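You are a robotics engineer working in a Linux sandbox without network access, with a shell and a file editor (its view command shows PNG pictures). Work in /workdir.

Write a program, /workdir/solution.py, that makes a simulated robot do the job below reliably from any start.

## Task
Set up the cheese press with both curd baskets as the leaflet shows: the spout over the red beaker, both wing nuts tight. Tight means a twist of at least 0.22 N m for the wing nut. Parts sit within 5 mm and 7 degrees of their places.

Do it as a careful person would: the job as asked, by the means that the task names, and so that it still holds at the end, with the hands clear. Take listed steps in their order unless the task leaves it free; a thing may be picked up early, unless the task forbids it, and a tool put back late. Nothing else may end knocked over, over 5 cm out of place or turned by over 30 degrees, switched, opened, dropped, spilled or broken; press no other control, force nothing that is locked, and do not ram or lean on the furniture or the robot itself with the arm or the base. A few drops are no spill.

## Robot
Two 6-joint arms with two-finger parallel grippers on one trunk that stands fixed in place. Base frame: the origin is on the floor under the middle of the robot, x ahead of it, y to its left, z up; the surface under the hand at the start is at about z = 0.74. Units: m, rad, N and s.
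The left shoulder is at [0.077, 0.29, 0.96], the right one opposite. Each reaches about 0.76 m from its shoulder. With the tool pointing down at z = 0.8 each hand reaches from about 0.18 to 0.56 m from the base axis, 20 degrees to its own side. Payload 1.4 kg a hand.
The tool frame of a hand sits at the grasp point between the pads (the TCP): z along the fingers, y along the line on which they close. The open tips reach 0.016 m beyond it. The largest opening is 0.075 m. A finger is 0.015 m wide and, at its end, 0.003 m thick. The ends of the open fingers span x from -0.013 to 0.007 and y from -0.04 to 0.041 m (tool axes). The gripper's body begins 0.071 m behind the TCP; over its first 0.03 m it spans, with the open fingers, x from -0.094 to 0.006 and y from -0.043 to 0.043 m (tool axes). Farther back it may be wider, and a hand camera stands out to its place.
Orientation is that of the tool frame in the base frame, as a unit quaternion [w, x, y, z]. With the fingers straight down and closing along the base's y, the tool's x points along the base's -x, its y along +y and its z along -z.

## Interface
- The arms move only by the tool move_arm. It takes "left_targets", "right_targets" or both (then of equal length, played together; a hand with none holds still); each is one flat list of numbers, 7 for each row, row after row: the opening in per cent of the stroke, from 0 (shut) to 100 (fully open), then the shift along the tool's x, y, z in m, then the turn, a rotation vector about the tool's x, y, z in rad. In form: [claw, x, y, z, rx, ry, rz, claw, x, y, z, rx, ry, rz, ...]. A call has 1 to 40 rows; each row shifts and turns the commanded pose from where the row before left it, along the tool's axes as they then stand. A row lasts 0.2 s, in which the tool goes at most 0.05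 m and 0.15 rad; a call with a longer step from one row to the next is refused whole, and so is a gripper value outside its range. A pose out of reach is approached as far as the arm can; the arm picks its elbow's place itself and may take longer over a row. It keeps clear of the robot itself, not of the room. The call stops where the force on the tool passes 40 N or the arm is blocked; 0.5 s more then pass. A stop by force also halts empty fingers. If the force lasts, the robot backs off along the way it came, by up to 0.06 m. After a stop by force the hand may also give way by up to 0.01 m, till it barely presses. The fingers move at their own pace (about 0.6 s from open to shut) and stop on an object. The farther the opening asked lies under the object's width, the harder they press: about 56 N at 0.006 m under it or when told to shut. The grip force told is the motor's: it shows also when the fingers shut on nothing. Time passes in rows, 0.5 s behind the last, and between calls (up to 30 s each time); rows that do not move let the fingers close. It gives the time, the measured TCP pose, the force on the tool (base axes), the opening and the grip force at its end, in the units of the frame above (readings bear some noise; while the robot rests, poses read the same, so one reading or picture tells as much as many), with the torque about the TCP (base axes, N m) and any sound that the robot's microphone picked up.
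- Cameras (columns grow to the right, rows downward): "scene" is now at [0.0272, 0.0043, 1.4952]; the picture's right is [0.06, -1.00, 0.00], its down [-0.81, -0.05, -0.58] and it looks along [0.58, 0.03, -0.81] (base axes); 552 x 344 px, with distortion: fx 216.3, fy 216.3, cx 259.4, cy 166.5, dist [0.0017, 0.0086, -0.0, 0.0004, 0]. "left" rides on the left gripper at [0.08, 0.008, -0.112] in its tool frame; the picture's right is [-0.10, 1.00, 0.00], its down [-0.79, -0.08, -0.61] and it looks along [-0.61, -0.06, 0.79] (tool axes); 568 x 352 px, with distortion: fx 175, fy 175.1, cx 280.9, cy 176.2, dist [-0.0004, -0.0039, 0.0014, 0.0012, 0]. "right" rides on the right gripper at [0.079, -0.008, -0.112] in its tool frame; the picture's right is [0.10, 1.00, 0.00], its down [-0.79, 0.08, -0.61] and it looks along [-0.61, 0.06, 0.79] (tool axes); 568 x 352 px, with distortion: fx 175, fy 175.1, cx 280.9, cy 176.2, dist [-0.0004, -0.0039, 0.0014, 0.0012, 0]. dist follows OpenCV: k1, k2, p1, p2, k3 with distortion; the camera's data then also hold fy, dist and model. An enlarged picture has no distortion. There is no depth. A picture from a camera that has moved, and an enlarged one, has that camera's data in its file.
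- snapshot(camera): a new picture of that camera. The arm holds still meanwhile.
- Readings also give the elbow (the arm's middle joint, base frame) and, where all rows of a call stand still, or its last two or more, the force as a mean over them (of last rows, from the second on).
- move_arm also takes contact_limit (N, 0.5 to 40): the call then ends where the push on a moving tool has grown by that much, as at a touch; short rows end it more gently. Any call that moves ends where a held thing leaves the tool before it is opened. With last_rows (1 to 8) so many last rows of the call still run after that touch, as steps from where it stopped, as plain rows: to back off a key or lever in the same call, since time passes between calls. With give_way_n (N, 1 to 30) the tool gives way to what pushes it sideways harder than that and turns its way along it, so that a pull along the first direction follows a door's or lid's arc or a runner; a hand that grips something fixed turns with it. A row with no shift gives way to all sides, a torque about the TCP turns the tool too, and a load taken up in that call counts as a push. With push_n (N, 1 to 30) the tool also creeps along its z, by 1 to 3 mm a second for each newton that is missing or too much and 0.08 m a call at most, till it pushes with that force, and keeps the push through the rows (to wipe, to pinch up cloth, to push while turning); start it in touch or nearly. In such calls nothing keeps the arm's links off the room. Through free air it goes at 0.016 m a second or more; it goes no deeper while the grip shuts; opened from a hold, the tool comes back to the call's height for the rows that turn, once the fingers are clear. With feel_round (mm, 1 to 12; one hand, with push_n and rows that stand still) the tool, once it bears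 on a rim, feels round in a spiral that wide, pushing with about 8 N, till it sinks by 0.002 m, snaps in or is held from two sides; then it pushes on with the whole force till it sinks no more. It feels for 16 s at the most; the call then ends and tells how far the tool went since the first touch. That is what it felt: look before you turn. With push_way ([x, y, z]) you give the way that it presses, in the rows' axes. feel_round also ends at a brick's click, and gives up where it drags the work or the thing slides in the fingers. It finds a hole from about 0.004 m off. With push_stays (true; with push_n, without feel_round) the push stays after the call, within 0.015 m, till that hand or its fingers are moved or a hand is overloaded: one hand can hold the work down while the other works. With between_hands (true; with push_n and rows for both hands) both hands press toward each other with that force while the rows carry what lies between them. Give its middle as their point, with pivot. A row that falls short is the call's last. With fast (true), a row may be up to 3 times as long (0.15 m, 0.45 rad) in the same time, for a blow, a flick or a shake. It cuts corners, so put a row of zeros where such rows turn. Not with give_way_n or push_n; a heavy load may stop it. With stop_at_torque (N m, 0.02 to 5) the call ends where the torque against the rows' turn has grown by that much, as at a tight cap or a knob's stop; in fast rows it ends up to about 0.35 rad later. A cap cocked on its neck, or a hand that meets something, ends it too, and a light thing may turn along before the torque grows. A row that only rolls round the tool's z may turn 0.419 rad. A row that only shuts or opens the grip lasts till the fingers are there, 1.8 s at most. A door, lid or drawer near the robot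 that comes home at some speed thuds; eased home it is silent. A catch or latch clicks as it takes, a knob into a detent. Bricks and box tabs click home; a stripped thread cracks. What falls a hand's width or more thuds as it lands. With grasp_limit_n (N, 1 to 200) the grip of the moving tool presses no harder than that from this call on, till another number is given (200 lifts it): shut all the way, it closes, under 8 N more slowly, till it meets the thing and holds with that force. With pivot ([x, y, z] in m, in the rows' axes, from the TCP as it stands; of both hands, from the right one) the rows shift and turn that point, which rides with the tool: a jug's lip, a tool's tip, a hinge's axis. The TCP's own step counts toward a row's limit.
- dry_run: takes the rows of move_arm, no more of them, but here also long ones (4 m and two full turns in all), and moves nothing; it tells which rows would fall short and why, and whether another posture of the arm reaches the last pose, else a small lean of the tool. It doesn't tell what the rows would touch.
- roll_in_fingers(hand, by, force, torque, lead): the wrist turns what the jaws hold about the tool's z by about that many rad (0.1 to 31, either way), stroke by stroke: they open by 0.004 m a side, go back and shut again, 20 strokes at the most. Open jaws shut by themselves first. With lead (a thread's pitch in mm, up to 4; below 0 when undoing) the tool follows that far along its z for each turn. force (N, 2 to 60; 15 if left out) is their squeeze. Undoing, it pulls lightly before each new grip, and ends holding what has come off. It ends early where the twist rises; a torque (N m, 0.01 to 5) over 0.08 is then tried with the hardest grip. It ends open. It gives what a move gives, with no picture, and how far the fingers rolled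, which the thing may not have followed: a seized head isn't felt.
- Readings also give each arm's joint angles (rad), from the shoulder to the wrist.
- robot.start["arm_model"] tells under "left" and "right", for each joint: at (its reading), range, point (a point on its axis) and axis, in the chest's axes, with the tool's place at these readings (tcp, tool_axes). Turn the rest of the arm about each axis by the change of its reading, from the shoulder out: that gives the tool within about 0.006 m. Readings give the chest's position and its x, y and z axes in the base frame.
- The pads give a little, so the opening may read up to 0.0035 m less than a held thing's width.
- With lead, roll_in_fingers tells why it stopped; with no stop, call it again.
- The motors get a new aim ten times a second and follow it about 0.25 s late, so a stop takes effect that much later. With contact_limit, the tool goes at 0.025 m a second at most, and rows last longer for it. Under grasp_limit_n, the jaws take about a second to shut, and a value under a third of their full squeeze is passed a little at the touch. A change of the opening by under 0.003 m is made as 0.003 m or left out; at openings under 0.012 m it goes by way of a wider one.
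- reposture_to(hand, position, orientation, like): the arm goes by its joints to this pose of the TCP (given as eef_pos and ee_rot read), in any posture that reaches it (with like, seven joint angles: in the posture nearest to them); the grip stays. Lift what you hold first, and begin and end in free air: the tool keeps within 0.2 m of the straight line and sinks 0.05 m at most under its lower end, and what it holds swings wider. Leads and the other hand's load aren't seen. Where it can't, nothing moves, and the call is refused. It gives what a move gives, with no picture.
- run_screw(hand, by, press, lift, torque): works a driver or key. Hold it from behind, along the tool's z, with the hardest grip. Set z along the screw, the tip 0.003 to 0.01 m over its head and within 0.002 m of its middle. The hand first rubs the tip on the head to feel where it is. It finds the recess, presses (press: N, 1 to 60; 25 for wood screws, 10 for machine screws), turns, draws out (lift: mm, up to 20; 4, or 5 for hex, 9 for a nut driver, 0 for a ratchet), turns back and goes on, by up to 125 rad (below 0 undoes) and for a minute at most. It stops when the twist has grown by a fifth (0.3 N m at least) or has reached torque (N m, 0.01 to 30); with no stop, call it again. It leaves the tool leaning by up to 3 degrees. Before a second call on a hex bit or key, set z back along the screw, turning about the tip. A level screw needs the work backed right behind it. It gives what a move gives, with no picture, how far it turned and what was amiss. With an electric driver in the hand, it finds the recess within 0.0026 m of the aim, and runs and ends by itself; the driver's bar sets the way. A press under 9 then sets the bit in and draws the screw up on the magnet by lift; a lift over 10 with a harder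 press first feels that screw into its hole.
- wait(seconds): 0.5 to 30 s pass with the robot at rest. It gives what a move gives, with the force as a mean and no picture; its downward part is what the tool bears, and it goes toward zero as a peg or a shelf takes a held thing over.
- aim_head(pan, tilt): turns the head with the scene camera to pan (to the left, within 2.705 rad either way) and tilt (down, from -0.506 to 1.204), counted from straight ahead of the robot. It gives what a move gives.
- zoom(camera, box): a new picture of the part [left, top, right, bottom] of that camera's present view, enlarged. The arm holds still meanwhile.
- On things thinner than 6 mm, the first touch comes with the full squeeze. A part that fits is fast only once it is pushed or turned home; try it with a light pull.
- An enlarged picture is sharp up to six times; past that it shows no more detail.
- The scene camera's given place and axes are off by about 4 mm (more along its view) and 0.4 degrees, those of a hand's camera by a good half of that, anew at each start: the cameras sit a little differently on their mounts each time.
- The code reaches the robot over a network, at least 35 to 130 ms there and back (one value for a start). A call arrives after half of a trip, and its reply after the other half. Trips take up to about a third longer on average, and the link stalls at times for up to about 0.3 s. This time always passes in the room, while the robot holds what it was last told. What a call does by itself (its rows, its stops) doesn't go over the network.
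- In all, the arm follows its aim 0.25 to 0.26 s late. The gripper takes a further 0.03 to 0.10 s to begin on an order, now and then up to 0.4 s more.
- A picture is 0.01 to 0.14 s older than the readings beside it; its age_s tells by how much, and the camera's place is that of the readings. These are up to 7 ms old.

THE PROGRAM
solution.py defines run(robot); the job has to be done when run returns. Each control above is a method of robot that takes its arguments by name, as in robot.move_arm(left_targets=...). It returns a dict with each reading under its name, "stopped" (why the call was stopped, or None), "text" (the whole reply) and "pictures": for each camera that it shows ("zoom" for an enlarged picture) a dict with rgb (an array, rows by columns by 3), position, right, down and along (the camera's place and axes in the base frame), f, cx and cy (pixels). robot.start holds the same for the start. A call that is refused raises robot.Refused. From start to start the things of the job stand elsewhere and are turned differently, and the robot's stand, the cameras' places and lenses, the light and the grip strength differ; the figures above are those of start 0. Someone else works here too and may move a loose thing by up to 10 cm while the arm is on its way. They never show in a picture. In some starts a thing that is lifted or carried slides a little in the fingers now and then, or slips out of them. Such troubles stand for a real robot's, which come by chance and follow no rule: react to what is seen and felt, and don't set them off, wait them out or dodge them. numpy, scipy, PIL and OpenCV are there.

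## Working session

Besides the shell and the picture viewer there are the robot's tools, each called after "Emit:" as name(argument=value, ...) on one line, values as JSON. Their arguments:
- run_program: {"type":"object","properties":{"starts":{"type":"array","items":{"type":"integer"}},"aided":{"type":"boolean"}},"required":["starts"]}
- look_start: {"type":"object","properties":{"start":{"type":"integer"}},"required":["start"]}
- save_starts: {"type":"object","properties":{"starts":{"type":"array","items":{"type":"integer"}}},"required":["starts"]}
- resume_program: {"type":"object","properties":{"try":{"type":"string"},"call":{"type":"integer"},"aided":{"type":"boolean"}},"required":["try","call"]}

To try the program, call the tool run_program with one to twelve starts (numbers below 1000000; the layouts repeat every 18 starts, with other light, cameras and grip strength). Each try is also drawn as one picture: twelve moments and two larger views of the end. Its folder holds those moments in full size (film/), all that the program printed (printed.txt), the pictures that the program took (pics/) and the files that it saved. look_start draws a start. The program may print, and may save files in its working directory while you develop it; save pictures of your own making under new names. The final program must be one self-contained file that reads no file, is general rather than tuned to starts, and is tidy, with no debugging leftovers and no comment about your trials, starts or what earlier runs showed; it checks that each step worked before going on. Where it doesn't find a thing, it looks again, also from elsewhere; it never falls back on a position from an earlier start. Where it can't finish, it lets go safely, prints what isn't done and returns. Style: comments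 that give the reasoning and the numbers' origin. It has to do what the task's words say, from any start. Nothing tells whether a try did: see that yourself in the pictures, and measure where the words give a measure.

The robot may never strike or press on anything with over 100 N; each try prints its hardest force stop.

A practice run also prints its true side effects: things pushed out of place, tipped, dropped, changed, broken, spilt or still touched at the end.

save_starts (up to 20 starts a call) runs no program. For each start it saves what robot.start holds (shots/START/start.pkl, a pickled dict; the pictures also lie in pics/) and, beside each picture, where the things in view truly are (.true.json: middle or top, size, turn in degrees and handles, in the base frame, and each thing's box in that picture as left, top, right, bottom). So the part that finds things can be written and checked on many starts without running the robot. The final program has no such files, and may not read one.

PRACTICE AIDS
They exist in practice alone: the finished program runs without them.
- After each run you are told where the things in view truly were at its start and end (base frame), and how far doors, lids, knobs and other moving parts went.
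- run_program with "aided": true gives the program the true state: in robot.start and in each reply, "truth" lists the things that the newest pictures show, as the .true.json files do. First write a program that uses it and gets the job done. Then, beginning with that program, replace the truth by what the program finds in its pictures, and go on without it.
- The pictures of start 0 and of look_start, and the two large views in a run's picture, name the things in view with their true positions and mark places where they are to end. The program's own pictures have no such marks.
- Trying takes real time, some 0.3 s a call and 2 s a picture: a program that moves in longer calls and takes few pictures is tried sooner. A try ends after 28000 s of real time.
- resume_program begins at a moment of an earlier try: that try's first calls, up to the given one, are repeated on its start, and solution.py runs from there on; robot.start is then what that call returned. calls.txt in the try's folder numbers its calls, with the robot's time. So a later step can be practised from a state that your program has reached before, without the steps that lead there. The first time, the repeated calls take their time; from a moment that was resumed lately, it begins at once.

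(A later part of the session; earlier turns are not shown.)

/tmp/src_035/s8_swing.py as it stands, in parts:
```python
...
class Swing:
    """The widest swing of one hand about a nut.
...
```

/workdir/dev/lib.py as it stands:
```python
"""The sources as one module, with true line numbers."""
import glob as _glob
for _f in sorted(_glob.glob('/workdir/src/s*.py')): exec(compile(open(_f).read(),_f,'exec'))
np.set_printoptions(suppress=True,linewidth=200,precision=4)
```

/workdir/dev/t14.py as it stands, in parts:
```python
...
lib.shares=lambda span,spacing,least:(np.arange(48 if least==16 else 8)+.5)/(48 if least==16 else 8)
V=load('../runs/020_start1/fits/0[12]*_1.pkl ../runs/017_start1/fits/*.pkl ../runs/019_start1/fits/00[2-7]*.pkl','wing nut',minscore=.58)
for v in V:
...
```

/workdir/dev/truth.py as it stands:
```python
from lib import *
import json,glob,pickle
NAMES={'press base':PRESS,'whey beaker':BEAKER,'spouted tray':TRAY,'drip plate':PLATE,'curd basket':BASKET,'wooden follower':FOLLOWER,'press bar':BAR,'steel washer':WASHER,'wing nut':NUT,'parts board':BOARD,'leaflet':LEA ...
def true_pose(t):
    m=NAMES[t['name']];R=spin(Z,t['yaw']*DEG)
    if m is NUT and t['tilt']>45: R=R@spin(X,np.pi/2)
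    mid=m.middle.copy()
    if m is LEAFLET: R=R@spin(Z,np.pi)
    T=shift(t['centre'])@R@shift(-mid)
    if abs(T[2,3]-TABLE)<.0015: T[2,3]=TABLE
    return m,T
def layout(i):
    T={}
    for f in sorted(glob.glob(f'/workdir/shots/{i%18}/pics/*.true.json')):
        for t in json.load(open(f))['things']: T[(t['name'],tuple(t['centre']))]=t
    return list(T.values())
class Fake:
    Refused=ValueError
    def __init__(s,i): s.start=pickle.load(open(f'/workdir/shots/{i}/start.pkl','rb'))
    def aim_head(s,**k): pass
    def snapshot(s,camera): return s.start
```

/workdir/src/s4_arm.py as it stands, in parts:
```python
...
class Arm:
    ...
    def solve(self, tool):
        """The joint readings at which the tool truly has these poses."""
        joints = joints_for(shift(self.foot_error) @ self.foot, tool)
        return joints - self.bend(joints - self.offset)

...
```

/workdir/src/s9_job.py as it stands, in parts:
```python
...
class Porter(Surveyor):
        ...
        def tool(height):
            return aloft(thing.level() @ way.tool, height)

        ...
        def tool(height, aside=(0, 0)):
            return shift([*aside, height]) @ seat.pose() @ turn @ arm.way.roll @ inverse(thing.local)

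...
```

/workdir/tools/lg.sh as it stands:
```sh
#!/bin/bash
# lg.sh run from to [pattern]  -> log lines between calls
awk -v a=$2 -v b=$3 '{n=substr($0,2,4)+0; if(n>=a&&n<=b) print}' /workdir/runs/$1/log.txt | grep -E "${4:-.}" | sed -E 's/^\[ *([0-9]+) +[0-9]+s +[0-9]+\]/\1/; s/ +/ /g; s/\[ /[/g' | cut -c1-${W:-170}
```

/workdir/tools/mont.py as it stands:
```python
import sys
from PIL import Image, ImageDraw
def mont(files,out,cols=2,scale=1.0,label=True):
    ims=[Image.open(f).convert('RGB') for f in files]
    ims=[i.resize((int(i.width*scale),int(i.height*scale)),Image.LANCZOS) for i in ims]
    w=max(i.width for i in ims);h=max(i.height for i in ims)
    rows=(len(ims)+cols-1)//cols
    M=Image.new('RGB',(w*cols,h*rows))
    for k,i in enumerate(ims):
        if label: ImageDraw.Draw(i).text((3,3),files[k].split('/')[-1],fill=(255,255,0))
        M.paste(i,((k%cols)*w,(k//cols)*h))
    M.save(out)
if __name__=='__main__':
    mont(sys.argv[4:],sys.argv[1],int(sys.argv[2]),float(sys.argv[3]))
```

```bash
cd /workdir && W=200 tools/lg.sh 036_start48 724 900 | grep -vE "fit scene (bar|press)|not in view" | head -90
```

```text
724 fit scene washer n=46 sc=0.79 d=[0.2 -0. 0. ] [-0. 0. -0.] chi=0.2 sig=[0.7 0.9 0.8]
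724 == moved washer off seat [-0. 0. -0.1] [-0. -0.3 70. ] | est-true [1. 1. -2.7] true [0.56, 0.114, 0.945] tilt 0 yaw -20.0
724 >> screw wing nut False
724 CHECKPOINT cp0724 call 724
724 >> fill wing nut
724 >> move wing nut [0.278 -0.343 0.749] right pinch 0 cost 2.2 lean -30 to press [0.561 0.115 0.949]
725 travel left to [0.095 0.605 1.065] q [1.5 0.01 -0.11 -0.3 0.01 0. ]
726 travel right to [0.291 -0.357 0.798] q [-0.45 0.7 0.3 -0.55 0.18 -0.33]
727 settle right miss [0.6 -0.4 0.4] 0.27
733 fit right wing nut n=192 sc=0.82 d=[-1.8 1. 2.1] [1.3 0.2 0.7] chi=3.0 sig=[1. 1. 1.3]
734 settle right miss [1.2 -1.2 -0.6] 0.26
735 fit right wing nut n=213 sc=0.82 d=[-0.6 0.1 0.2] [0.6 0.1 0.1] chi=2.1 sig=[0.3 0.5 0.3]
737 settle right miss [-0.4 -0.6 -0.2] 0.12
745 lower right above 1.4 miss [0.4 -0.3 -1.4] F [-0.7, -0.2, 4.3]
746 grip right 0.0 -> 42.2 33.4N
748 fit right wing nut n=196 sc=0.74 d=[-1.1 -1.5 -0.3] [1.4 -4.9 0.4] chi=2.0 sig=[1.7 1.7 1.6]
748 arrival lean 57 slid [-0.9 0.8 3.2] [4.2 2.2 2.8]
749 travel right to [0.556 0.107 0.998] q [0.67 0.77 -0.62 -1.19 0.12 0.05]
751 settle right miss [-1. -0.8 1.4] 0.40
757 fit right wing nut n=231 sc=0.74 d=[0.3 0.2 -0. ] [0.5 -0.1 -0.1] chi=1.1 sig=[0.3 0.6 0.3]
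757 fit right bar n=148 sc=0.92 d=[-0.4 0. 0.6] [0.3 0. -0. ] chi=1.6 sig=[1.2 1. 1.3]
757 fit right press n=42 sc=0.78 d=[0.1 0. 0.2] [-0. -0.1 0. ] chi=1.3 sig=[0.7 0.7 0.3]
761 settle right miss [-0. 0.9 2.5] 0.31
763 fit right wing nut n=233 sc=0.74 d=[0.2 0. 0. ] [0.3 -0.2 0.2] chi=0.8 sig=[0.3 0.5 0.3]
763 fit right bar n=161 sc=0.91 d=[-0.2 -0.1 0.3] [0.3 0. -0. ] chi=1.9 sig=[0.6 0.6 0.5]
763 fit right press n=42 sc=0.82 d=[-0. 0.1 0.1] [-0. -0. 0.] chi=0.9 sig=[0.6 0.7 0.2]
770 settle right miss [0. 0.2 1. ] 0.32
782 lower right above 0.2 miss [0.9 0.3 -0.2] F [-9.0, -6.3, -1.3]
786 lower right above 3.2 miss [0.2 0.4 -3.2] F [-2.1, -1.6, 1.8]
787 fit right wing nut n=232 sc=0.69 d=[0.2 0.1 -0.2] [0.2 -0.3 0.3] chi=0.9 sig=[0.3 0.5 0.3]
787 JOLT right wing nut n=232 sc=0.79 d=[-0.8 -0.1 -0.2] [0.5 0. 13.5] chi=1.9 sig=[4.3 4.3 4. ]
787 fit right bar n=167 sc=0.86 d=[-0.6 0.2 -0.4] [-0.1 0.1 0.1] chi=1.1 sig=[0.8 0.7 0.7]
787 ONROD wing nut along,across,z [-0.9 -0.5 0.5] elev 4 tilt 0.2
788 STOPPED stopped in row 3 (right hand): the held thing left the tool; the commanded pose is now the measured one
788 !! TROUBLE the right arm was stopped in row 3 (right hand): the held thing left the tool; the commanded pose is now the measured one @ send:222 < send:172 < follow:238 < sweep:245 < glide:252 < le
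788 >> recover 
788 >> clear_hands 
788 >> lose wing nut
789 grip right 58.0 -> 57.8 0.0N
791 travel right to [0.09 -0.6 1.065] q [-1.5 0.01 -0.12 -0.3 0. 0. ]
792 JOLT scene press n=453 sc=0.66 d=[0.8 -1.1 0.1] [0.1 0. -0.5] chi=0.5 sig=[4.6 4.1 0.5]
793 fit scene parts board n=307 sc=0.91 d=[-0.7 0.1 0. ] [0.2 0.1 -0.1] chi=3.2 sig=[0.3 0.3 0.5]
794 fit scene wing nut n=112 sc=0.78 d=[-0.1 0.1 0. ] [0.1 0.1 0. ] chi=1.0 sig=[0.2 0.6 0.5]
795 travel left to [0.526 0.12 1.06 ] q [-0.36 0.54 -0.71 -0.47 0.06 0.51]
796 fit left press n=49 sc=0.77 d=[0.4 -0.7 0.4] [0. -0.1 -0.2] chi=1.2 sig=[1.7 1.5 0.9]
797 fit left wing nut n=190 sc=0.48 d=[-0.2 -0.1 1.2] [-0.6 0.1 1.1] chi=0.4 sig=[2.2 2.2 4. ]
797 fit left wing nut n=169 sc=0.84 d=[0.2 -0.2 0.7] [-0.3 0.1 14. ] chi=1.4 sig=[2.2 2.2 4. ]
797 fit left wing nut n=225 sc=0.80 d=[0.3 -0.2 0.6] [-0.6 -0.1 -15.9] chi=1.6 sig=[2.2 2.2 4. ]
797 fit left wing nut n=203 sc=0.49 d=[-0.3 -0.1 1.3] [-0.1 -0.2 0.7] chi=0.4 sig=[2.2 2.2 4. ]
797 fit left wing nut n=228 sc=0.49 d=[-0.3 -0.2 1.3] [-1.1 -0.4 -5.3] chi=0.7 sig=[2.2 2.2 4. ]
797 fit left wing nut n=173 sc=0.48 d=[-0.2 -0. 1.2] [0.2 -0.1 -7.6] chi=0.8 sig=[2.2 2.2 4. ]
797 fit left wing nut n=169 sc=0.84 d=[0.2 -0.2 0.7] [-0.3 0.1 14. ] chi=1.4 sig=[2.2 2.2 4. ]
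797 look_in wing nut True | est-true [0.7 1.7 -2.4] true [0.561, 0.112, 0.964] tilt 0 yaw -145.0
797 >> survey 
797 >> screw wing nut False
797 CHECKPOINT cp0797 call 797
797 >> fill wing nut
798 travel left to [0.544 0.129 0.99 ] q [-0.36 0.52 -0.4 -0.78 0.05 0.09]
799 fit left wing nut n=254 sc=0.86 d=[-1.1 -1. 0.9] [-0.1 -0.2 -0.4] chi=1.3 sig=[1.2 1.2 1.2]
799 fit left wing nut n=222 sc=0.57 d=[-0.6 -1.2 0.6] [-0.4 -0.2 -16.8] chi=2.1 sig=[1.3 1.1 1.2]
799 fit left wing nut n=258 sc=0.49 d=[-0.9 -1.1 0.8] [-0.1 -0.4 -11.2] chi=1.6 sig=[1.3 1.1 1.2]
799 fit left wing nut n=256 sc=0.45 d=[-0.7 -1.2 0.7] [0.2 -0.3 -0.4] chi=1.2 sig=[1.3 1.2 1.2]
799 fit left wing nut n=271 sc=0.48 d=[-1. -0.9 0.9] [0.2 -0.5 -13.3] chi=2.0 sig=[1.3 1.3 1.2]
799 fit left wing nut n=261 sc=0.80 d=[-1.1 -1. 0.9] [0.2 0.1 29.5] chi=3.3 sig=[1.3 1.4 1.2]
799 fit left wing nut n=254 sc=0.86 d=[-1.1 -1. 0.9] [-0.1 -0.2 -0.4] chi=1.3 sig=[1.2 1.2 1.2]
799 fit left bar n=201 sc=0.81 d=[1.1 -0.8 -0.4] [-0.1 -0. -0.4] chi=2.7 sig=[0.7 0.6 0.6]
799 fit left press n=35 sc=0.84 d=[-0. -0.3 0.2] [-0.1 -0.1 -0.1] chi=1.0 sig=[0.7 0.8 0.4]
801 fit left wing nut n=272 sc=0.87 d=[-0.3 -0.3 -0.5] [-0.1 0.1 -0.2] chi=1.1 sig=[0.9 1. 0.8]
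801 fit left wing nut n=239 sc=0.56 d=[-0.1 -0.5 -0.6] [-0.2 0.1 -14.4] chi=1.8 sig=[1. 0.9 0.8]
801 fit left wing nut n=281 sc=0.47 d=[-0.2 -0.4 -0.5] [-0.1 -0. -16.2] chi=1.9 sig=[1.1 0.9 0.8]
801 fit left wing nut n=314 sc=0.47 d=[-0.3 -0.3 -0.5] [0.1 0.1 7. ] chi=1.2 sig=[1.1 0.9 0.8]
801 fit left wing nut n=284 sc=0.53 d=[-0.6 -0.1 -0.4] [0. 0.1 -2.9] chi=1.0 sig=[1.1 1.1 0.8]
801 fit left wing nut n=332 sc=0.85 d=[-0.4 -0.3 -0.4] [0.2 0.3 29.7] chi=3.1 sig=[1.1 1.2 0.8]
801 fit left wing nut n=272 sc=0.87 d=[-0.3 -0.3 -0.5] [-0.1 0.1 -0.2] chi=1.1 sig=[0.9 1. 0.8]
801 fit left bar n=213 sc=0.81 d=[1.3 -0.5 -0.5] [0.1 0.1 -0.1] chi=2.3 sig=[0.6 0.5 0.5]
801 fit left press n=40 sc=0.84 d=[0. -0.1 -0. ] [0. -0. -0.] chi=0.3 sig=[0.7 0.8 0.3]
809 settle left miss [-0.7 -1.5 2.3] 0.33
810 grip left 0.0 -> 15.4 59.8N
810 bite at 3 play 36 width 15.4
812 grip left 58.0 -> 58.0 0.0N
813 stroke turned 137 tight False span 140 last [0.12 0.07] | est-true [1.9 -12.8 7.1] true [0.559, 0.126, 0.954] tilt 11 yaw 72.0
814 fit left wing nut n=281 sc=0.34 d=[0.6 -2.8 1.8] [-0. -0.3 -15.2] chi=2.9 sig=[1.3 1.3 1.3]
814 fit left wing nut n=256 sc=0.34 d=[-0.7 3.7 -2.7] [-0.3 0.6 8.2] chi=3.5 sig=[1.4 1.2 1.3]
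814 fit left wing nut n=297 sc=0.25 d=[0.3 -1.6 -0.3] [0.3 -0.3 -28.1] chi=3.3 sig=[1.4 1.2 1.3]
814 fit left wing nut n=313 sc=0.30 d=[-0.3 3. -2.6] [-0.1 0.1 27.5] chi=4.2 sig=[1.4 1.3 1.3]
814 fit left wing nut n=294 sc=0.31 d=[-1.1 3.6 -2.6] [-0.3 0.1 -2.9] chi=3.2 sig=[1.3 1.4 1.3]
814 fit left wing nut n=322 sc=0.36 d=[-1.6 -3.3 1.1] [0.9 -0.3 1.3] chi=3.0 sig=[1.3 1.5 1.3]
814 fit left wing nut n=322 sc=0.37 d=[-1.8 -5.1 0.3] [0.3 -0. -4.3] chi=3.8 sig=[1.3 1.5 1.3]
814 fit left bar n=219 sc=0.63 d=[-0.7 -1.9 -0.4] [-0.4 1.3 0.3] chi=3.8 sig=[1.2 1.2 1. ]
814 fit left press n=40 sc=0.35 d=[0.1 0.1 -0. ] [0. -0. 0.] chi=0.2 sig=[0.9 1.1 0.4]
```

```bash
cd /workdir && W=260 tools/lg.sh 036_start43 700 1230 'TROUBLE|STOPPED|>>|stroke|look_in|travel' | head -60; W=200 tools/lg.sh 036_start51 0 2000 'TROUBLE|STOPPED|SOUND|look_in|>> (screw|move wing)|stroke' | head -70
```

```text
705 >> screw wing nut False
705 >> fill wing nut
705 >> move wing nut [0.344 -0.334 0.748] right pinch 0 cost 2.2 lean -30 to press [0.518 -0.048 0.952]
706 travel right to [0.357 -0.351 0.8 ] q [-0.4 0.9 -0.09 -0.34 0.28 -0.42]
724 travel right to [0.51 -0.053 1.004] q [0.51 0.24 0.21 -1.47 -0.11 -0.06]
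858 travel right to [0.497 -0.059 0.999] q [0.47 0.49 -0.35 -0.74 0.05 0.05]
868 stroke turned 140 tight False span 140 last [0.12 0.03] | est-true [0.4 7.3 -0.6] true [0.518, -0.057, 0.964] tilt 0 yaw -20.0
877 stroke turned 116 tight False span 140 last [0.12 0.03 0.09] | est-true [0.8 7.3 -0.4] true [0.518, -0.057, 0.964] tilt 0 yaw -133.0
885 stroke turned 100 tight False span 140 last [0.12 0.03 0.09 0.09] | est-true [0.6 6.9 0.5] true [0.518, -0.057, 0.963] tilt 0 yaw 123.0
894 stroke turned 79 tight False span 140 last [0.12 0.03 0.09 0.09 0.13] | est-true [0.7 6.9 0.3] true [0.518, -0.057, 0.963] tilt 0 yaw 47.0
902 stroke turned 101 tight False span 140 last [0.12 0.03 0.09 0.09 0.13 0.12] | est-true [0.8 6.9 0. ] true [0.518, -0.057, 0.963] tilt 0 yaw -57.0
909 stroke turned 79 tight False span 140 last [0.03 0.09 0.09 0.13 0.12 0.15] | est-true [0.6 6.7 0.8] true [0.518, -0.057, 0.962] tilt 0 yaw -137.0
919 stroke turned 97 tight False span 140 last [0.09 0.09 0.13 0.12 0.15 0.11] | est-true [0.6 6.9 0.4] true [0.518, -0.057, 0.962] tilt 0 yaw 123.0
926 stroke turned 79 tight False span 140 last [0.09 0.13 0.12 0.15 0.11 -0.01] | est-true [0.7 6.7 0.1] true [0.518, -0.057, 0.962] tilt 0 yaw 46.0
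934 STOPPED ["right hand out of reach, approached as far as the arm can: row 1 (row 1: the arm can't take that pose from this posture; short by 0.0 m and 0.052 rad)"]
936 !! TROUBLE the right arm was short of its aim @ send:222 < send:172 < grip:302 < stroke:99 < screw:581
936 >> recover 
936 >> clear_hands 
937 travel right to [0.081 -0.605 1.066] q [-1.49 0.01 -0.1 -0.32 -0. -0.02]
941 >> lose wing nut
942 travel left to [0.467 -0.042 1.006] q [-0.72 0.71 -0.71 -0.57 0.24 0.57]
944 look_in wing nut True | est-true [1.2 8. 0.3] true [0.518, -0.057, 0.961] tilt 0 yaw -56.0
944 >> survey 
944 >> screw wing nut False
944 >> fill wing nut
945 travel left to [0.065 0.632 1.074] q [1.5 0.01 -0.11 -0.31 0. 0. ]
946 travel right to [0.504 -0.067 0.998] q [0.45 0.5 -0.37 -0.74 0.06 0.05]
964 STOPPED ["right hand out of reach, approached as far as the arm can: row 1 (row 1: the arm can't take that pose from this posture; short by 0.0 m and 0.07 rad)"]
966 !! TROUBLE the right arm was short of its aim @ send:222 < send:172 < grip:302 < stroke:99 < screw:581
966 >> recover 
966 >> clear_hands 
967 travel right to [0.091 -0.61 1.069] q [-1.45 0.03 -0.13 -0.31 -0.02 -0.04]
971 >> survey 
971 >> screw wing nut False
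971 >> fill wing nut
972 travel right to [0.512 -0.069 0.998] q [0.44 0.53 -0.41 -0.72 0.07 0.07]
988 STOPPED ["right hand out of reach, approached as far as the arm can: row 1 (row 1: the arm can't take that pose from this posture; short by 0.0 m and 0.052 rad)"]
990 !! TROUBLE the right arm was short of its aim @ send:222 < send:172 < grip:302 < stroke:99 < screw:581
990 >> recover 
990 >> clear_hands 
991 travel right to [0.089 -0.607 1.07 ] q [-1.46 0.03 -0.12 -0.3 -0.02 -0.04]
995 >> survey 
995 >> screw wing nut False
995 >> fill wing nut
996 travel right to [0.521 -0.066 0.997] q [0.44 0.58 -0.48 -0.7 0.04 0.03]
1011 stroke turned 111 tight False span 135 last [0.11 -0.01 0.11 0.09 0.09 -0.01] | est-true [-0.1 8.6 0.7] true [0.526, -0.06, 0.96] tilt 0 yaw -60.0
1024 stroke turned 77 tight False span 135 last [-0.01 0.11 0.09 0.09 -0.01 0.06] | est-true [-3. 8.4 0.3] true [0.529, -0.061, 0.96] tilt 0 yaw -136.0
1037 stroke turned 99 tight False span 135 last [0.11 0.09 0.09 -0.01 0.06 0.14] | est-true [-1.6 7.7 0.8] true [0.53, -0.061, 0.959] tilt 0 yaw 122.0
1052 STOPPED ["right hand out of reach, approached as far as the arm can: row 1 (row 1: the arm can't take that pose from this posture; short by 0.0 m and 0.052 rad)"]
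1054 !! TROUBLE the right arm was short of its aim @ send:222 < send:172 < grip:302 < stroke:99 < screw:581
1054 >> recover 
1054 >> clear_hands 
1055 travel right to [0.086 -0.596 1.066] q [-1.47 -0.02 -0.06 -0.32 -0.01 -0.04]
1059 >> lose wing nut
1060 travel left to [0.404 -0.071 0.973] q [-0.83 0.57 -0.38 -0.7 0.26 0.96]
1062 look_in wing nut True | est-true [-0.3 8.2 0.8] true [0.532, -0.062, 0.959] tilt 0 yaw 26.0
1062 >> survey 
1062 >> screw wing nut False
1062 >> fill wing nut
1063 travel left to [0.067 0.631 1.077] q [1.49 0.01 -0.11 -0.3 0. 0.01]
447 STOPPED stopped in row 8 (right hand): the held thing left the tool; the commanded pose is now the measured one
447 !! TROUBLE the right arm was stopped in row 8 (right hand): the held thing left the tool; the commanded pose is now the measured one @ send:222 < send:172 < follow:238 < travel:235 < set_down:265 
750 >> screw wing nut False
750 >> move wing nut [0.283 0.082 0.748] left pinch 0 cost 2.8 lean -5 to press [0.492 0.076 0.951]
857 stroke turned 124 tight False span 150 last [0.12 0.15] | est-true [0.1 4.7 -1.1] true [0.492, 0.073, 0.964] tilt 0 yaw -14.0
869 stroke turned 100 tight False span 150 last [0.12 0.15 0.06] | est-true [-0.7 3.6 -0.4] true [0.492, 0.073, 0.963] tilt 0 yaw -121.0
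877 stroke turned 150 tight False span 150 last [0.12 0.15 0.06 0.12] | est-true [-1.2 3.8 -0.6] true [0.492, 0.073, 0.963] tilt 0 yaw 100.0
888 stroke turned 117 tight False span 150 last [0.12 0.15 0.06 0.12 0.13] | est-true [-1.1 3.6 -0.1] true [0.492, 0.073, 0.962] tilt 0 yaw -14.0
896 stroke turned 100 tight False span 150 last [0.12 0.15 0.06 0.12 0.13 0.12] | est-true [-0.7 4.4 -0.1] true [0.492, 0.073, 0.962] tilt 0 yaw -120.0
907 stroke turned 150 tight False span 150 last [0.15 0.06 0.12 0.13 0.12 0.14] | est-true [-1.3 3.8 0.3] true [0.492, 0.073, 0.961] tilt 0 yaw 101.0
920 stroke turned 118 tight False span 150 last [0.06 0.12 0.13 0.12 0.14 0.08] | est-true [-1.2 3.2 -0.2] true [0.492, 0.073, 0.961] tilt 0 yaw -14.0
928 stroke turned 100 tight False span 150 last [0.12 0.13 0.12 0.14 0.08 0.17] | est-true [-1.1 3.4 -0.4] true [0.492, 0.073, 0.961] tilt 0 yaw -121.0
936 stroke turned 150 tight False span 150 last [0.13 0.12 0.14 0.08 0.17 0.1 ] | est-true [-1.2 3.6 0.2] true [0.492, 0.073, 0.96] tilt 0 yaw 101.0
943 stroke turned 119 tight False span 150 last [0.12 0.14 0.08 0.17 0.1 0.12] | est-true [-1.3 3.4 -0.5] true [0.492, 0.073, 0.96] tilt 0 yaw -14.0
951 stroke turned 100 tight False span 150 last [0.14 0.08 0.17 0.1 0.12 0.13] | est-true [-1.2 3.5 0.2] true [0.492, 0.073, 0.959] tilt 0 yaw -120.0
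964 stroke turned 150 tight False span 150 last [0.14 0.14 0.03 0.13 0.1 0.08] | est-true [-0.4 3.7 -0.1] true [0.491, 0.073, 0.959] tilt 0 yaw 102.0
975 stroke turned 119 tight False span 150 last [0.08 0.12 0.07 0.09 0.14 0.08] | est-true [-0.4 3.4 -0.7] true [0.491, 0.073, 0.959] tilt 0 yaw -15.0
988 stroke turned 99 tight False span 150 last [0.14 0.08 0.14 0.09 0.09 0.09] | est-true [-0.3 3.6 0.2] true [0.491, 0.073, 0.958] tilt 0 yaw -121.0
1003 stroke turned 150 tight False span 150 last [0.12 0.1 0.09 0.05 0.12 0.14] | est-true [-0.3 4. -0. ] true [0.491, 0.073, 0.958] tilt 0 yaw 101.0
1031 stroke turned 118 tight False span 150 last [0.12 0.15 0.06 0.07 0.07 0.11] | est-true [-0.3 3.5 0.2] true [0.491, 0.073, 0.957] tilt 0 yaw -15.0
1034 >> screw wing nut True
1034 >> move wing nut [0.457 -0.046 0.748] right pinch 0 cost 3.9 lean 5 to press [0.488 0.252 0.951]
1109 stroke turned 170 tight False span 170 last [0.15 0.06 0.07 0.07 0.11 0.09] | est-true [0.2 3. 0.6] true [0.486, 0.249, 0.963] tilt 0 yaw -55.0
1117 stroke turned 116 tight False span 170 last [0.06 0.07 0.07 0.11 0.09 0.11] | est-true [0.3 3.7 0.2] true [0.486, 0.249, 0.963] tilt 0 yaw -171.0
1130 stroke turned 170 tight False span 170 last [0.07 0.07 0.11 0.09 0.11 0.13] | est-true [0.3 3.8 0.7] true [0.486, 0.249, 0.962] tilt 0 yaw 19.0
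1138 stroke turned 108 tight False span 170 last [0.07 0.11 0.09 0.11 0.13 0.02] | est-true [0.1 4.4 0.3] true [0.486, 0.249, 0.962] tilt 0 yaw -95.0
1145 stroke turned 170 tight False span 170 last [0.11 0.09 0.11 0.13 0.02 0.13] | est-true [-0.1 4.4 0.9] true [0.486, 0.249, 0.961] tilt 0 yaw 85.0
1153 stroke turned 170 tight False span 170 last [0.09 0.11 0.13 0.02 0.13 0.14] | est-true [-0.1 4.5 0.1] true [0.486, 0.249, 0.961] tilt 0 yaw -95.0
1165 stroke turned 170 tight False span 170 last [0.11 0.13 0.02 0.13 0.14 0.06] | est-true [-0.2 4.3 0.8] true [0.486, 0.249, 0.96] tilt 0 yaw 85.0
1172 stroke turned 170 tight False span 170 last [0.13 0.02 0.13 0.14 0.06 0.12] | est-true [-0.2 4.5 1. ] true [0.486, 0.249, 0.959] tilt 0 yaw -95.0
1185 stroke turned 170 tight False span 170 last [0.02 0.13 0.14 0.06 0.12 0.17] | est-true [-0.3 4.5 0.4] true [0.486, 0.249, 0.959] tilt 0 yaw 86.0
1200 stroke turned 170 tight False span 170 last [0. 0.13 0.12 0.16 0.12 0.12] | est-true [-0.5 4.5 0.7] true [0.486, 0.249, 0.958] tilt 0 yaw -95.0
1214 stroke turned 170 tight False span 170 last [0. 0.13 0.12 0.13 0.13 0.06] | est-true [-0.5 4.7 0.2] true [0.486, 0.249, 0.958] tilt 0 yaw 84.0
1249 stroke turned 170 tight False span 170 last [0.16 0.11 0.17 -0.01 0.14 0.12] | est-true [-0.4 4.7 0.5] true [0.486, 0.249, 0.957] tilt 0 yaw -96.0
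1286 stroke turned 170 tight False span 170 last [0.14 0.16 0.13 0.16 0.11 0.14] | est-true [-0.4 4.8 0.9] true [0.486, 0.249, 0.956] tilt 0 yaw 84.0
1329 stroke turned 170 tight False span 170 last [0.41 0.32 0.29 0.24 0.13 0.12] | est-true [-0.4 4.7 0.4] true [0.486, 0.249, 0.956] tilt 0 yaw -63.0
1338 stroke turned 8 tight True span 170 last [0.29 0.24 0.13 0.12 0.53 0.57] | est-true [-0.3 4.8 0.2] true [0.486, 0.249, 0.956] tilt 0 yaw -63.0
1346 >> screw wing nut True
1379 stroke turned 105 tight False span 155 last [0.22 0.2 0.2 0.16 0.2 0.14] | est-true [-0.8 3.7 -0.6] true [0.492, 0.074, 0.957] tilt 0 yaw -123.0
1413 stroke turned 150 tight True span 155 last [0.21 0.17 0.18 0.17 0.18 1.06] | est-true [0.8 3.5 0.1] true [0.49, 0.074, 0.956] tilt 0 yaw 106.0
1416 >> screw wing nut True
1432 stroke turned 8 tight True span 170 last [0.18 0.17 0.18 1.06 0.55 0.63] | est-true [-0.2 4. -0.2] true [0.486, 0.25, 0.956] tilt 0 yaw -64.0
```

```bash
cd /workdir && rm -f view/*; python tools/mont.py view/m.png 3 0.9 runs/036_start48/fits/{0763,0787,0797,0799,0801,0814}.jpg; sed -n 786,816p runs/036_start48/calls.txt | tr '\n' ';'
```

```text
786 794.6 s move_arm;787 794.7 s zoom;788 796.5 s move_arm;789 797.9 s move_arm;790 799.5 s move_arm;791 806.0 s move_arm;792 806.1 s zoom;793 806.4 s zoom;794 806.6 s zoom;795 811.5 s move_arm;796 811.6 s zoom;797 811.9 s zoom;798 813.7 s move_arm;799 813.8 s zoom;800 815.6 s move_arm;801 815.7 s zoom;802 819.4 s move_arm;803 820.2 s move_arm;804 821.1 s move_arm;805 822.0 s move_arm;806 822.8 s move_arm;807 823.6 s move_arm;808 824.5 s move_arm;809 825.3 s move_arm;810 826.7 s move_arm;811 832.3 s move_arm;812 833.6 s move_arm;813 836.8 s move_arm;814 836.9 s zoom;815 838.5 s move_arm;816 839.9 s move_arm;
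```

View /workdir/view/m.png

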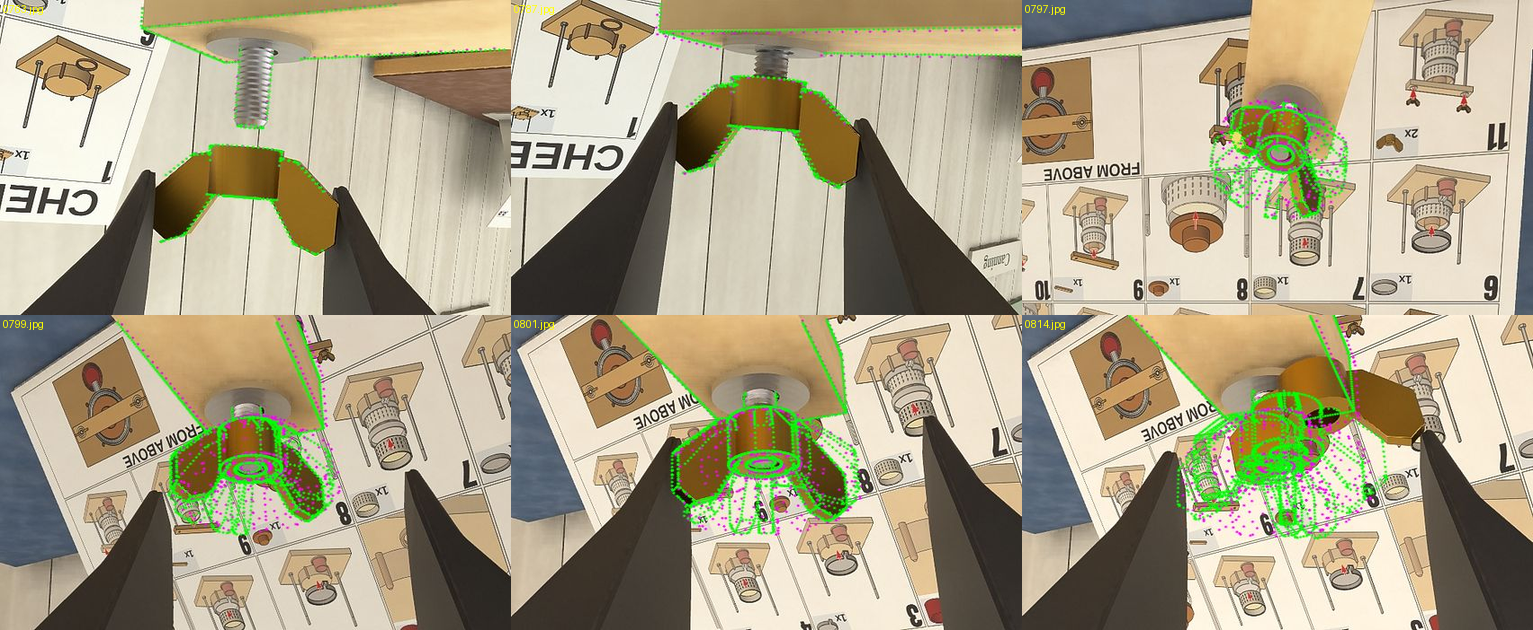

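```bash
cd /workdir/dev && ls ../runs/036_start43/cp* ../runs/036_start48/cp* | tr '\n' ' ' | sed 's/..\/runs\///g'; cat > t29.py <<'E'
import sys;sys.path.insert(0,'.')
from hooks import *
def load(p):
    job=pickle.load(open(p,'rb'))
    for a in job.arms: a.offset,a.sag,a.foot_error,a.play=np.split(a.errors,[6,11,14])
    return job
if __name__=='__main__':
  for p,k in(('036_start43/cp0944.pkl',0),('036_start48/cp0797.pkl',0)):
    job=load('/workdir/runs/'+p);nut=job.nuts[k].part or job.suspect
    for a in job.arms:
        s=Swing(job,a,nut);print(p,a.side,s.span/DEG,s.cost,s.leans/DEG)
        if s.span>2: print(a.solve(s.tool(np.r_[0:s.span+.01:20*DEG,s.span])).round(2))
    print(job.arms[1].offset,pickle.load(open('/workdir/shots/0/start.pkl','rb'))['arm_model']['right']['joints'][0].keys() if 0 else '')
  m=pickle.load(open('/workdir/shots/0/start.pkl','rb'))['arm_model']['right'];print([j['range'] for j in (m['joints'] if 'joints' in m else m)])
E
python t29.py
```

```text
036_start43/cp0008.pkl 036_start43/cp0079.pkl 036_start43/cp0118.pkl 036_start43/cp0170.pkl 036_start43/cp0270.pkl 036_start43/cp0322.pkl 036_start43/cp0349.pkl 036_start43/cp0396.pkl 036_start43/cp0448.pkl 036_start43/cp0494.pkl 036_start43/cp0514.pkl 036_start43/cp0606.pkl 036_start43/cp0656.pkl 036_start43/cp0705.pkl 036_start43/cp0944.pkl 036_start43/cp0971.pkl 036_start43/cp0995.pkl 036_start43/cp1062.pkl 036_start43/cp1091.pkl 036_start43/cp1193.pkl 036_start48/cp0008.pkl 036_start48/cp0098.pkl 036_start48/cp0155.pkl 036_start48/cp0203.pkl 036_start48/cp0245.pkl 036_start48/cp0301.pkl 036_start48/cp0357.pkl 036_start48/cp0402.pkl 036_start48/cp0453.pkl 036_start48/cp0560.pkl 036_start48/cp0658.pkl 036_start48/cp0724.pkl 036_start48/cp0797.pkl 036_start48/cp0826.pkl 036_start43/cp0944.pkl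 left 105.0 1.383916129302366 [80. 75. 70. 65. 60. 55. 50. 50. 50. 50. 50. 50. 50. 50. 50. 50. 50. 50. 50. 50. 50. 55.]
036_start43/cp0944.pkl right 140.0 1.1109457411088632 [80. 70. 65. 60. 55. 50. 45. 40. 35. 35. 35. 35. 35. 35. 35. 35. 35. 35. 35. 35. 35. 35. 35. 40. 45. 50. 55. 60. 65.]
[[ 0.16  0.95 -0.7  -0.33  1.44  1.5 ]
 [ 0.27  0.59 -0.27 -0.89  0.86  0.86]
 [ 0.4   0.65 -0.51 -0.65  0.38  0.55]
 [ 0.44  0.58 -0.39 -0.78  0.17  0.21]
 [ 0.49  0.58 -0.38 -0.79 -0.06 -0.12]
 [ 0.54  0.64 -0.49 -0.67 -0.27 -0.46]
 [ 0.62  0.65 -0.46 -0.67 -0.6  -0.81]
 [ 0.73  0.87 -0.7  -0.38 -1.08 -1.29]
 [ 0.73  0.87 -0.7  -0.38 -1.08 -1.29]]
[ 0.0099 -0.0064  0.003  -0.0147 -0.0414 -0.0276] 
036_start48/cp0797.pkl left 140.0 1.1068490695486342 [80. 70. 65. 60. 55. 50. 45. 40. 35. 35. 35. 35. 35. 35. 35. 35. 35. 35. 35. 35. 35. 35. 40. 45. 50. 55. 60. 65. 70.]
[[-0.69  0.94 -0.7  -0.43  1.44  1.51]
 [-0.57  0.59 -0.3  -0.94  0.85  0.9 ]
 [-0.45  0.66 -0.55 -0.69  0.38  0.6 ]
 [-0.4   0.59 -0.42 -0.83  0.16  0.25]
 [-0.35  0.59 -0.42 -0.83 -0.06 -0.07]
 [-0.31  0.65 -0.54 -0.71 -0.28 -0.41]
 [-0.21  0.61 -0.38 -0.85 -0.67 -0.74]
 [-0.1   0.87 -0.69 -0.48 -1.17 -1.25]
 [-0.1   0.87 -0.69 -0.48 -1.17 -1.25]]
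036_start48/cp0797.pkl right 84.99999999999999 1.6791210414926228 [80. 75. 70. 65. 65. 60. 60. 60. 60. 60. 60. 60. 60. 60. 60. 60. 60. 60.]
[-0.0041  0.0046  0.0029  0.0357 -0.001   0.0201] Traceback (most recent call last):
  File "/workdir/dev/t29.py", line 14, in <module>
    m=pickle.load(open('/workdir/shots/0/start.pkl','rb'))['arm_model']['right'];print([j['range'] for j in (m['joints'] if 'joints' in m else m)])
                                                                                        ~^^^^^^^^^
TypeError: string indices must be integers, not 'str'
```

```bash
cd /workdir && sed -n 95,101p src/s8_swing.py; W=230 tools/lg.sh 036_start43 926 1040 | grep -vE "fit |JOLT scene|CHECK|>> (clear|surv|fill|rec)" | head -50; sed -n 926,937p runs/036_start43/calls.txt | tr '\n' ';'; python - <<'E'
import pickle
m=pickle.load(open('/workdir/shots/0/start.pkl','rb'))['arm_model']['right'];print({k:v for k,v in m.items() if k in('range','at')})
E
```

```text
        tight = abs(arm.width - width) < 3 * MM and (
            twist > TIGHT or twist > 0.7 * TIGHT and strained > play + 16 * DEG)
        turned = self.swung - first
        with suppress(Slip):
            arm.grip(STRADDLE)
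        self.nut.local = self.nut.local @ rise(-PITCH * turned / (2 * np.pi))
        self.move(self.span / 2)
926 stroke turned 79 tight False span 140 last [0.09 0.13 0.12 0.15 0.11 -0.01] | est-true [0.7 6.7 0.1] true [0.518, -0.057, 0.962] tilt 0 yaw 46.0
931 settle right miss [0.9 0.5 -1. ] 0.16
932 grip right 0.0 -> 15.1 53.0N
932 bite at 41 play 36 width 15.1
934 STOPPED ["right hand out of reach, approached as far as the arm can: row 1 (row 1: the arm can't take that pose from this posture; short by 0.0 m and 0.052 rad)"]
935 grip right 58.0 -> 58.3 0.0N
936 !! TROUBLE the right arm was short of its aim @ send:222 < send:172 < grip:302 < stroke:99 < screw:581
937 travel right to [0.081 -0.605 1.066] q [-1.49 0.01 -0.1 -0.32 -0. -0.02]
941 >> lose wing nut
942 travel left to [0.467 -0.042 1.006] q [-0.72 0.71 -0.71 -0.57 0.24 0.57]
944 look_in wing nut True | est-true [1.2 8. 0.3] true [0.518, -0.057, 0.961] tilt 0 yaw -56.0
944 >> screw wing nut False
945 travel left to [0.065 0.632 1.074] q [1.5 0.01 -0.11 -0.31 0. 0. ]
946 travel right to [0.504 -0.067 0.998] q [0.45 0.5 -0.37 -0.74 0.06 0.05]
961 settle right miss [-1.7 3.1 2.9] 0.30
962 grip right 0.0 -> 15.5 53.1N
962 bite at 0 play 12 width 15.5
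964 STOPPED ["right hand out of reach, approached as far as the arm can: row 1 (row 1: the arm can't take that pose from this posture; short by 0.0 m and 0.07 rad)"]
965 grip right 58.0 -> 58.3 0.1N
966 !! TROUBLE the right arm was short of its aim @ send:222 < send:172 < grip:302 < stroke:99 < screw:581
967 travel right to [0.091 -0.61 1.069] q [-1.45 0.03 -0.13 -0.31 -0.02 -0.04]
971 >> screw wing nut False
972 travel right to [0.512 -0.069 0.998] q [0.44 0.53 -0.41 -0.72 0.07 0.07]
985 settle right miss [-6.3 2.4 2. ] 0.25
986 grip right 0.0 -> 42.8 54.0N
986 bite at 25 play 0 width 42.8
988 STOPPED ["right hand out of reach, approached as far as the arm can: row 1 (row 1: the arm can't take that pose from this posture; short by 0.0 m and 0.052 rad)"]
989 grip right 58.0 -> 58.0 0.1N
990 !! TROUBLE the right arm was short of its aim @ send:222 < send:172 < grip:302 < stroke:99 < screw:581
991 travel right to [0.089 -0.607 1.07 ] q [-1.46 0.03 -0.12 -0.3 -0.02 -0.04]
995 >> screw wing nut False
996 travel right to [0.521 -0.066 0.997] q [0.44 0.58 -0.48 -0.7 0.04 0.03]
1007 settle right miss [-9.2 2.8 -1.7] 0.55
1008 grip right 0.0 -> 15.1 53.1N
1008 bite at 24 play 36 width 15.1
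1010 grip right 58.0 -> 57.6 0.1N
1011 stroke turned 111 tight False span 135 last [0.11 -0.01 0.11 0.09 0.09 -0.01] | est-true [-0.1 8.6 0.7] true [0.526, -0.06, 0.96] tilt 0 yaw -60.0
1020 settle right miss [-3.3 2.9 -1. ] 0.12
1021 grip right 0.0 -> 42.8 52.7N
1021 bite at 58 play 0 width 42.8
1023 grip right 58.0 -> 58.0 0.1N
1024 stroke turned 77 tight False span 135 last [-0.01 0.11 0.09 0.09 -0.01 0.06] | est-true [-3. 8.4 0.3] true [0.529, -0.061, 0.96] tilt 0 yaw -136.0
1033 settle right miss [-7.5 4.1 -1.7] 0.04
1034 grip right 0.0 -> 15.1 52.6N
1034 bite at 36 play 36 width 15.1
1036 grip right 58.0 -> 58.0 0.0N
1037 stroke turned 99 tight False span 135 last [0.11 0.09 0.09 -0.01 0.06 0.14] | est-true [-1.6 7.7 0.8] true [0.53, -0.061, 0.959] tilt 0 yaw 122.0
926 932.5 s move_arm;927 932.6 s zoom;928 933.7 s wait;929 933.8 s zoom;930 935.8 s move_arm;931 936.8 s move_arm;932 938.1 s move_arm;933 942.1 s move_arm;934 943.8 s move_arm;935 944.8 s move_arm;936 946.0 s move_arm;937 953.0 s move_arm;{'at': [0.7114, 0.17767, 0.0, 1.52332, 1.43815, 1.56469, 0.70913], 'range': [[-2.58309, 3.01942], [-1.53589, 2.05949], [0.0, 0.0], [0.03491, 3.05433], [-1.53589, 1.53589], [0.03491, 3.10669], [-2.05949, 2.05949]]}
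```

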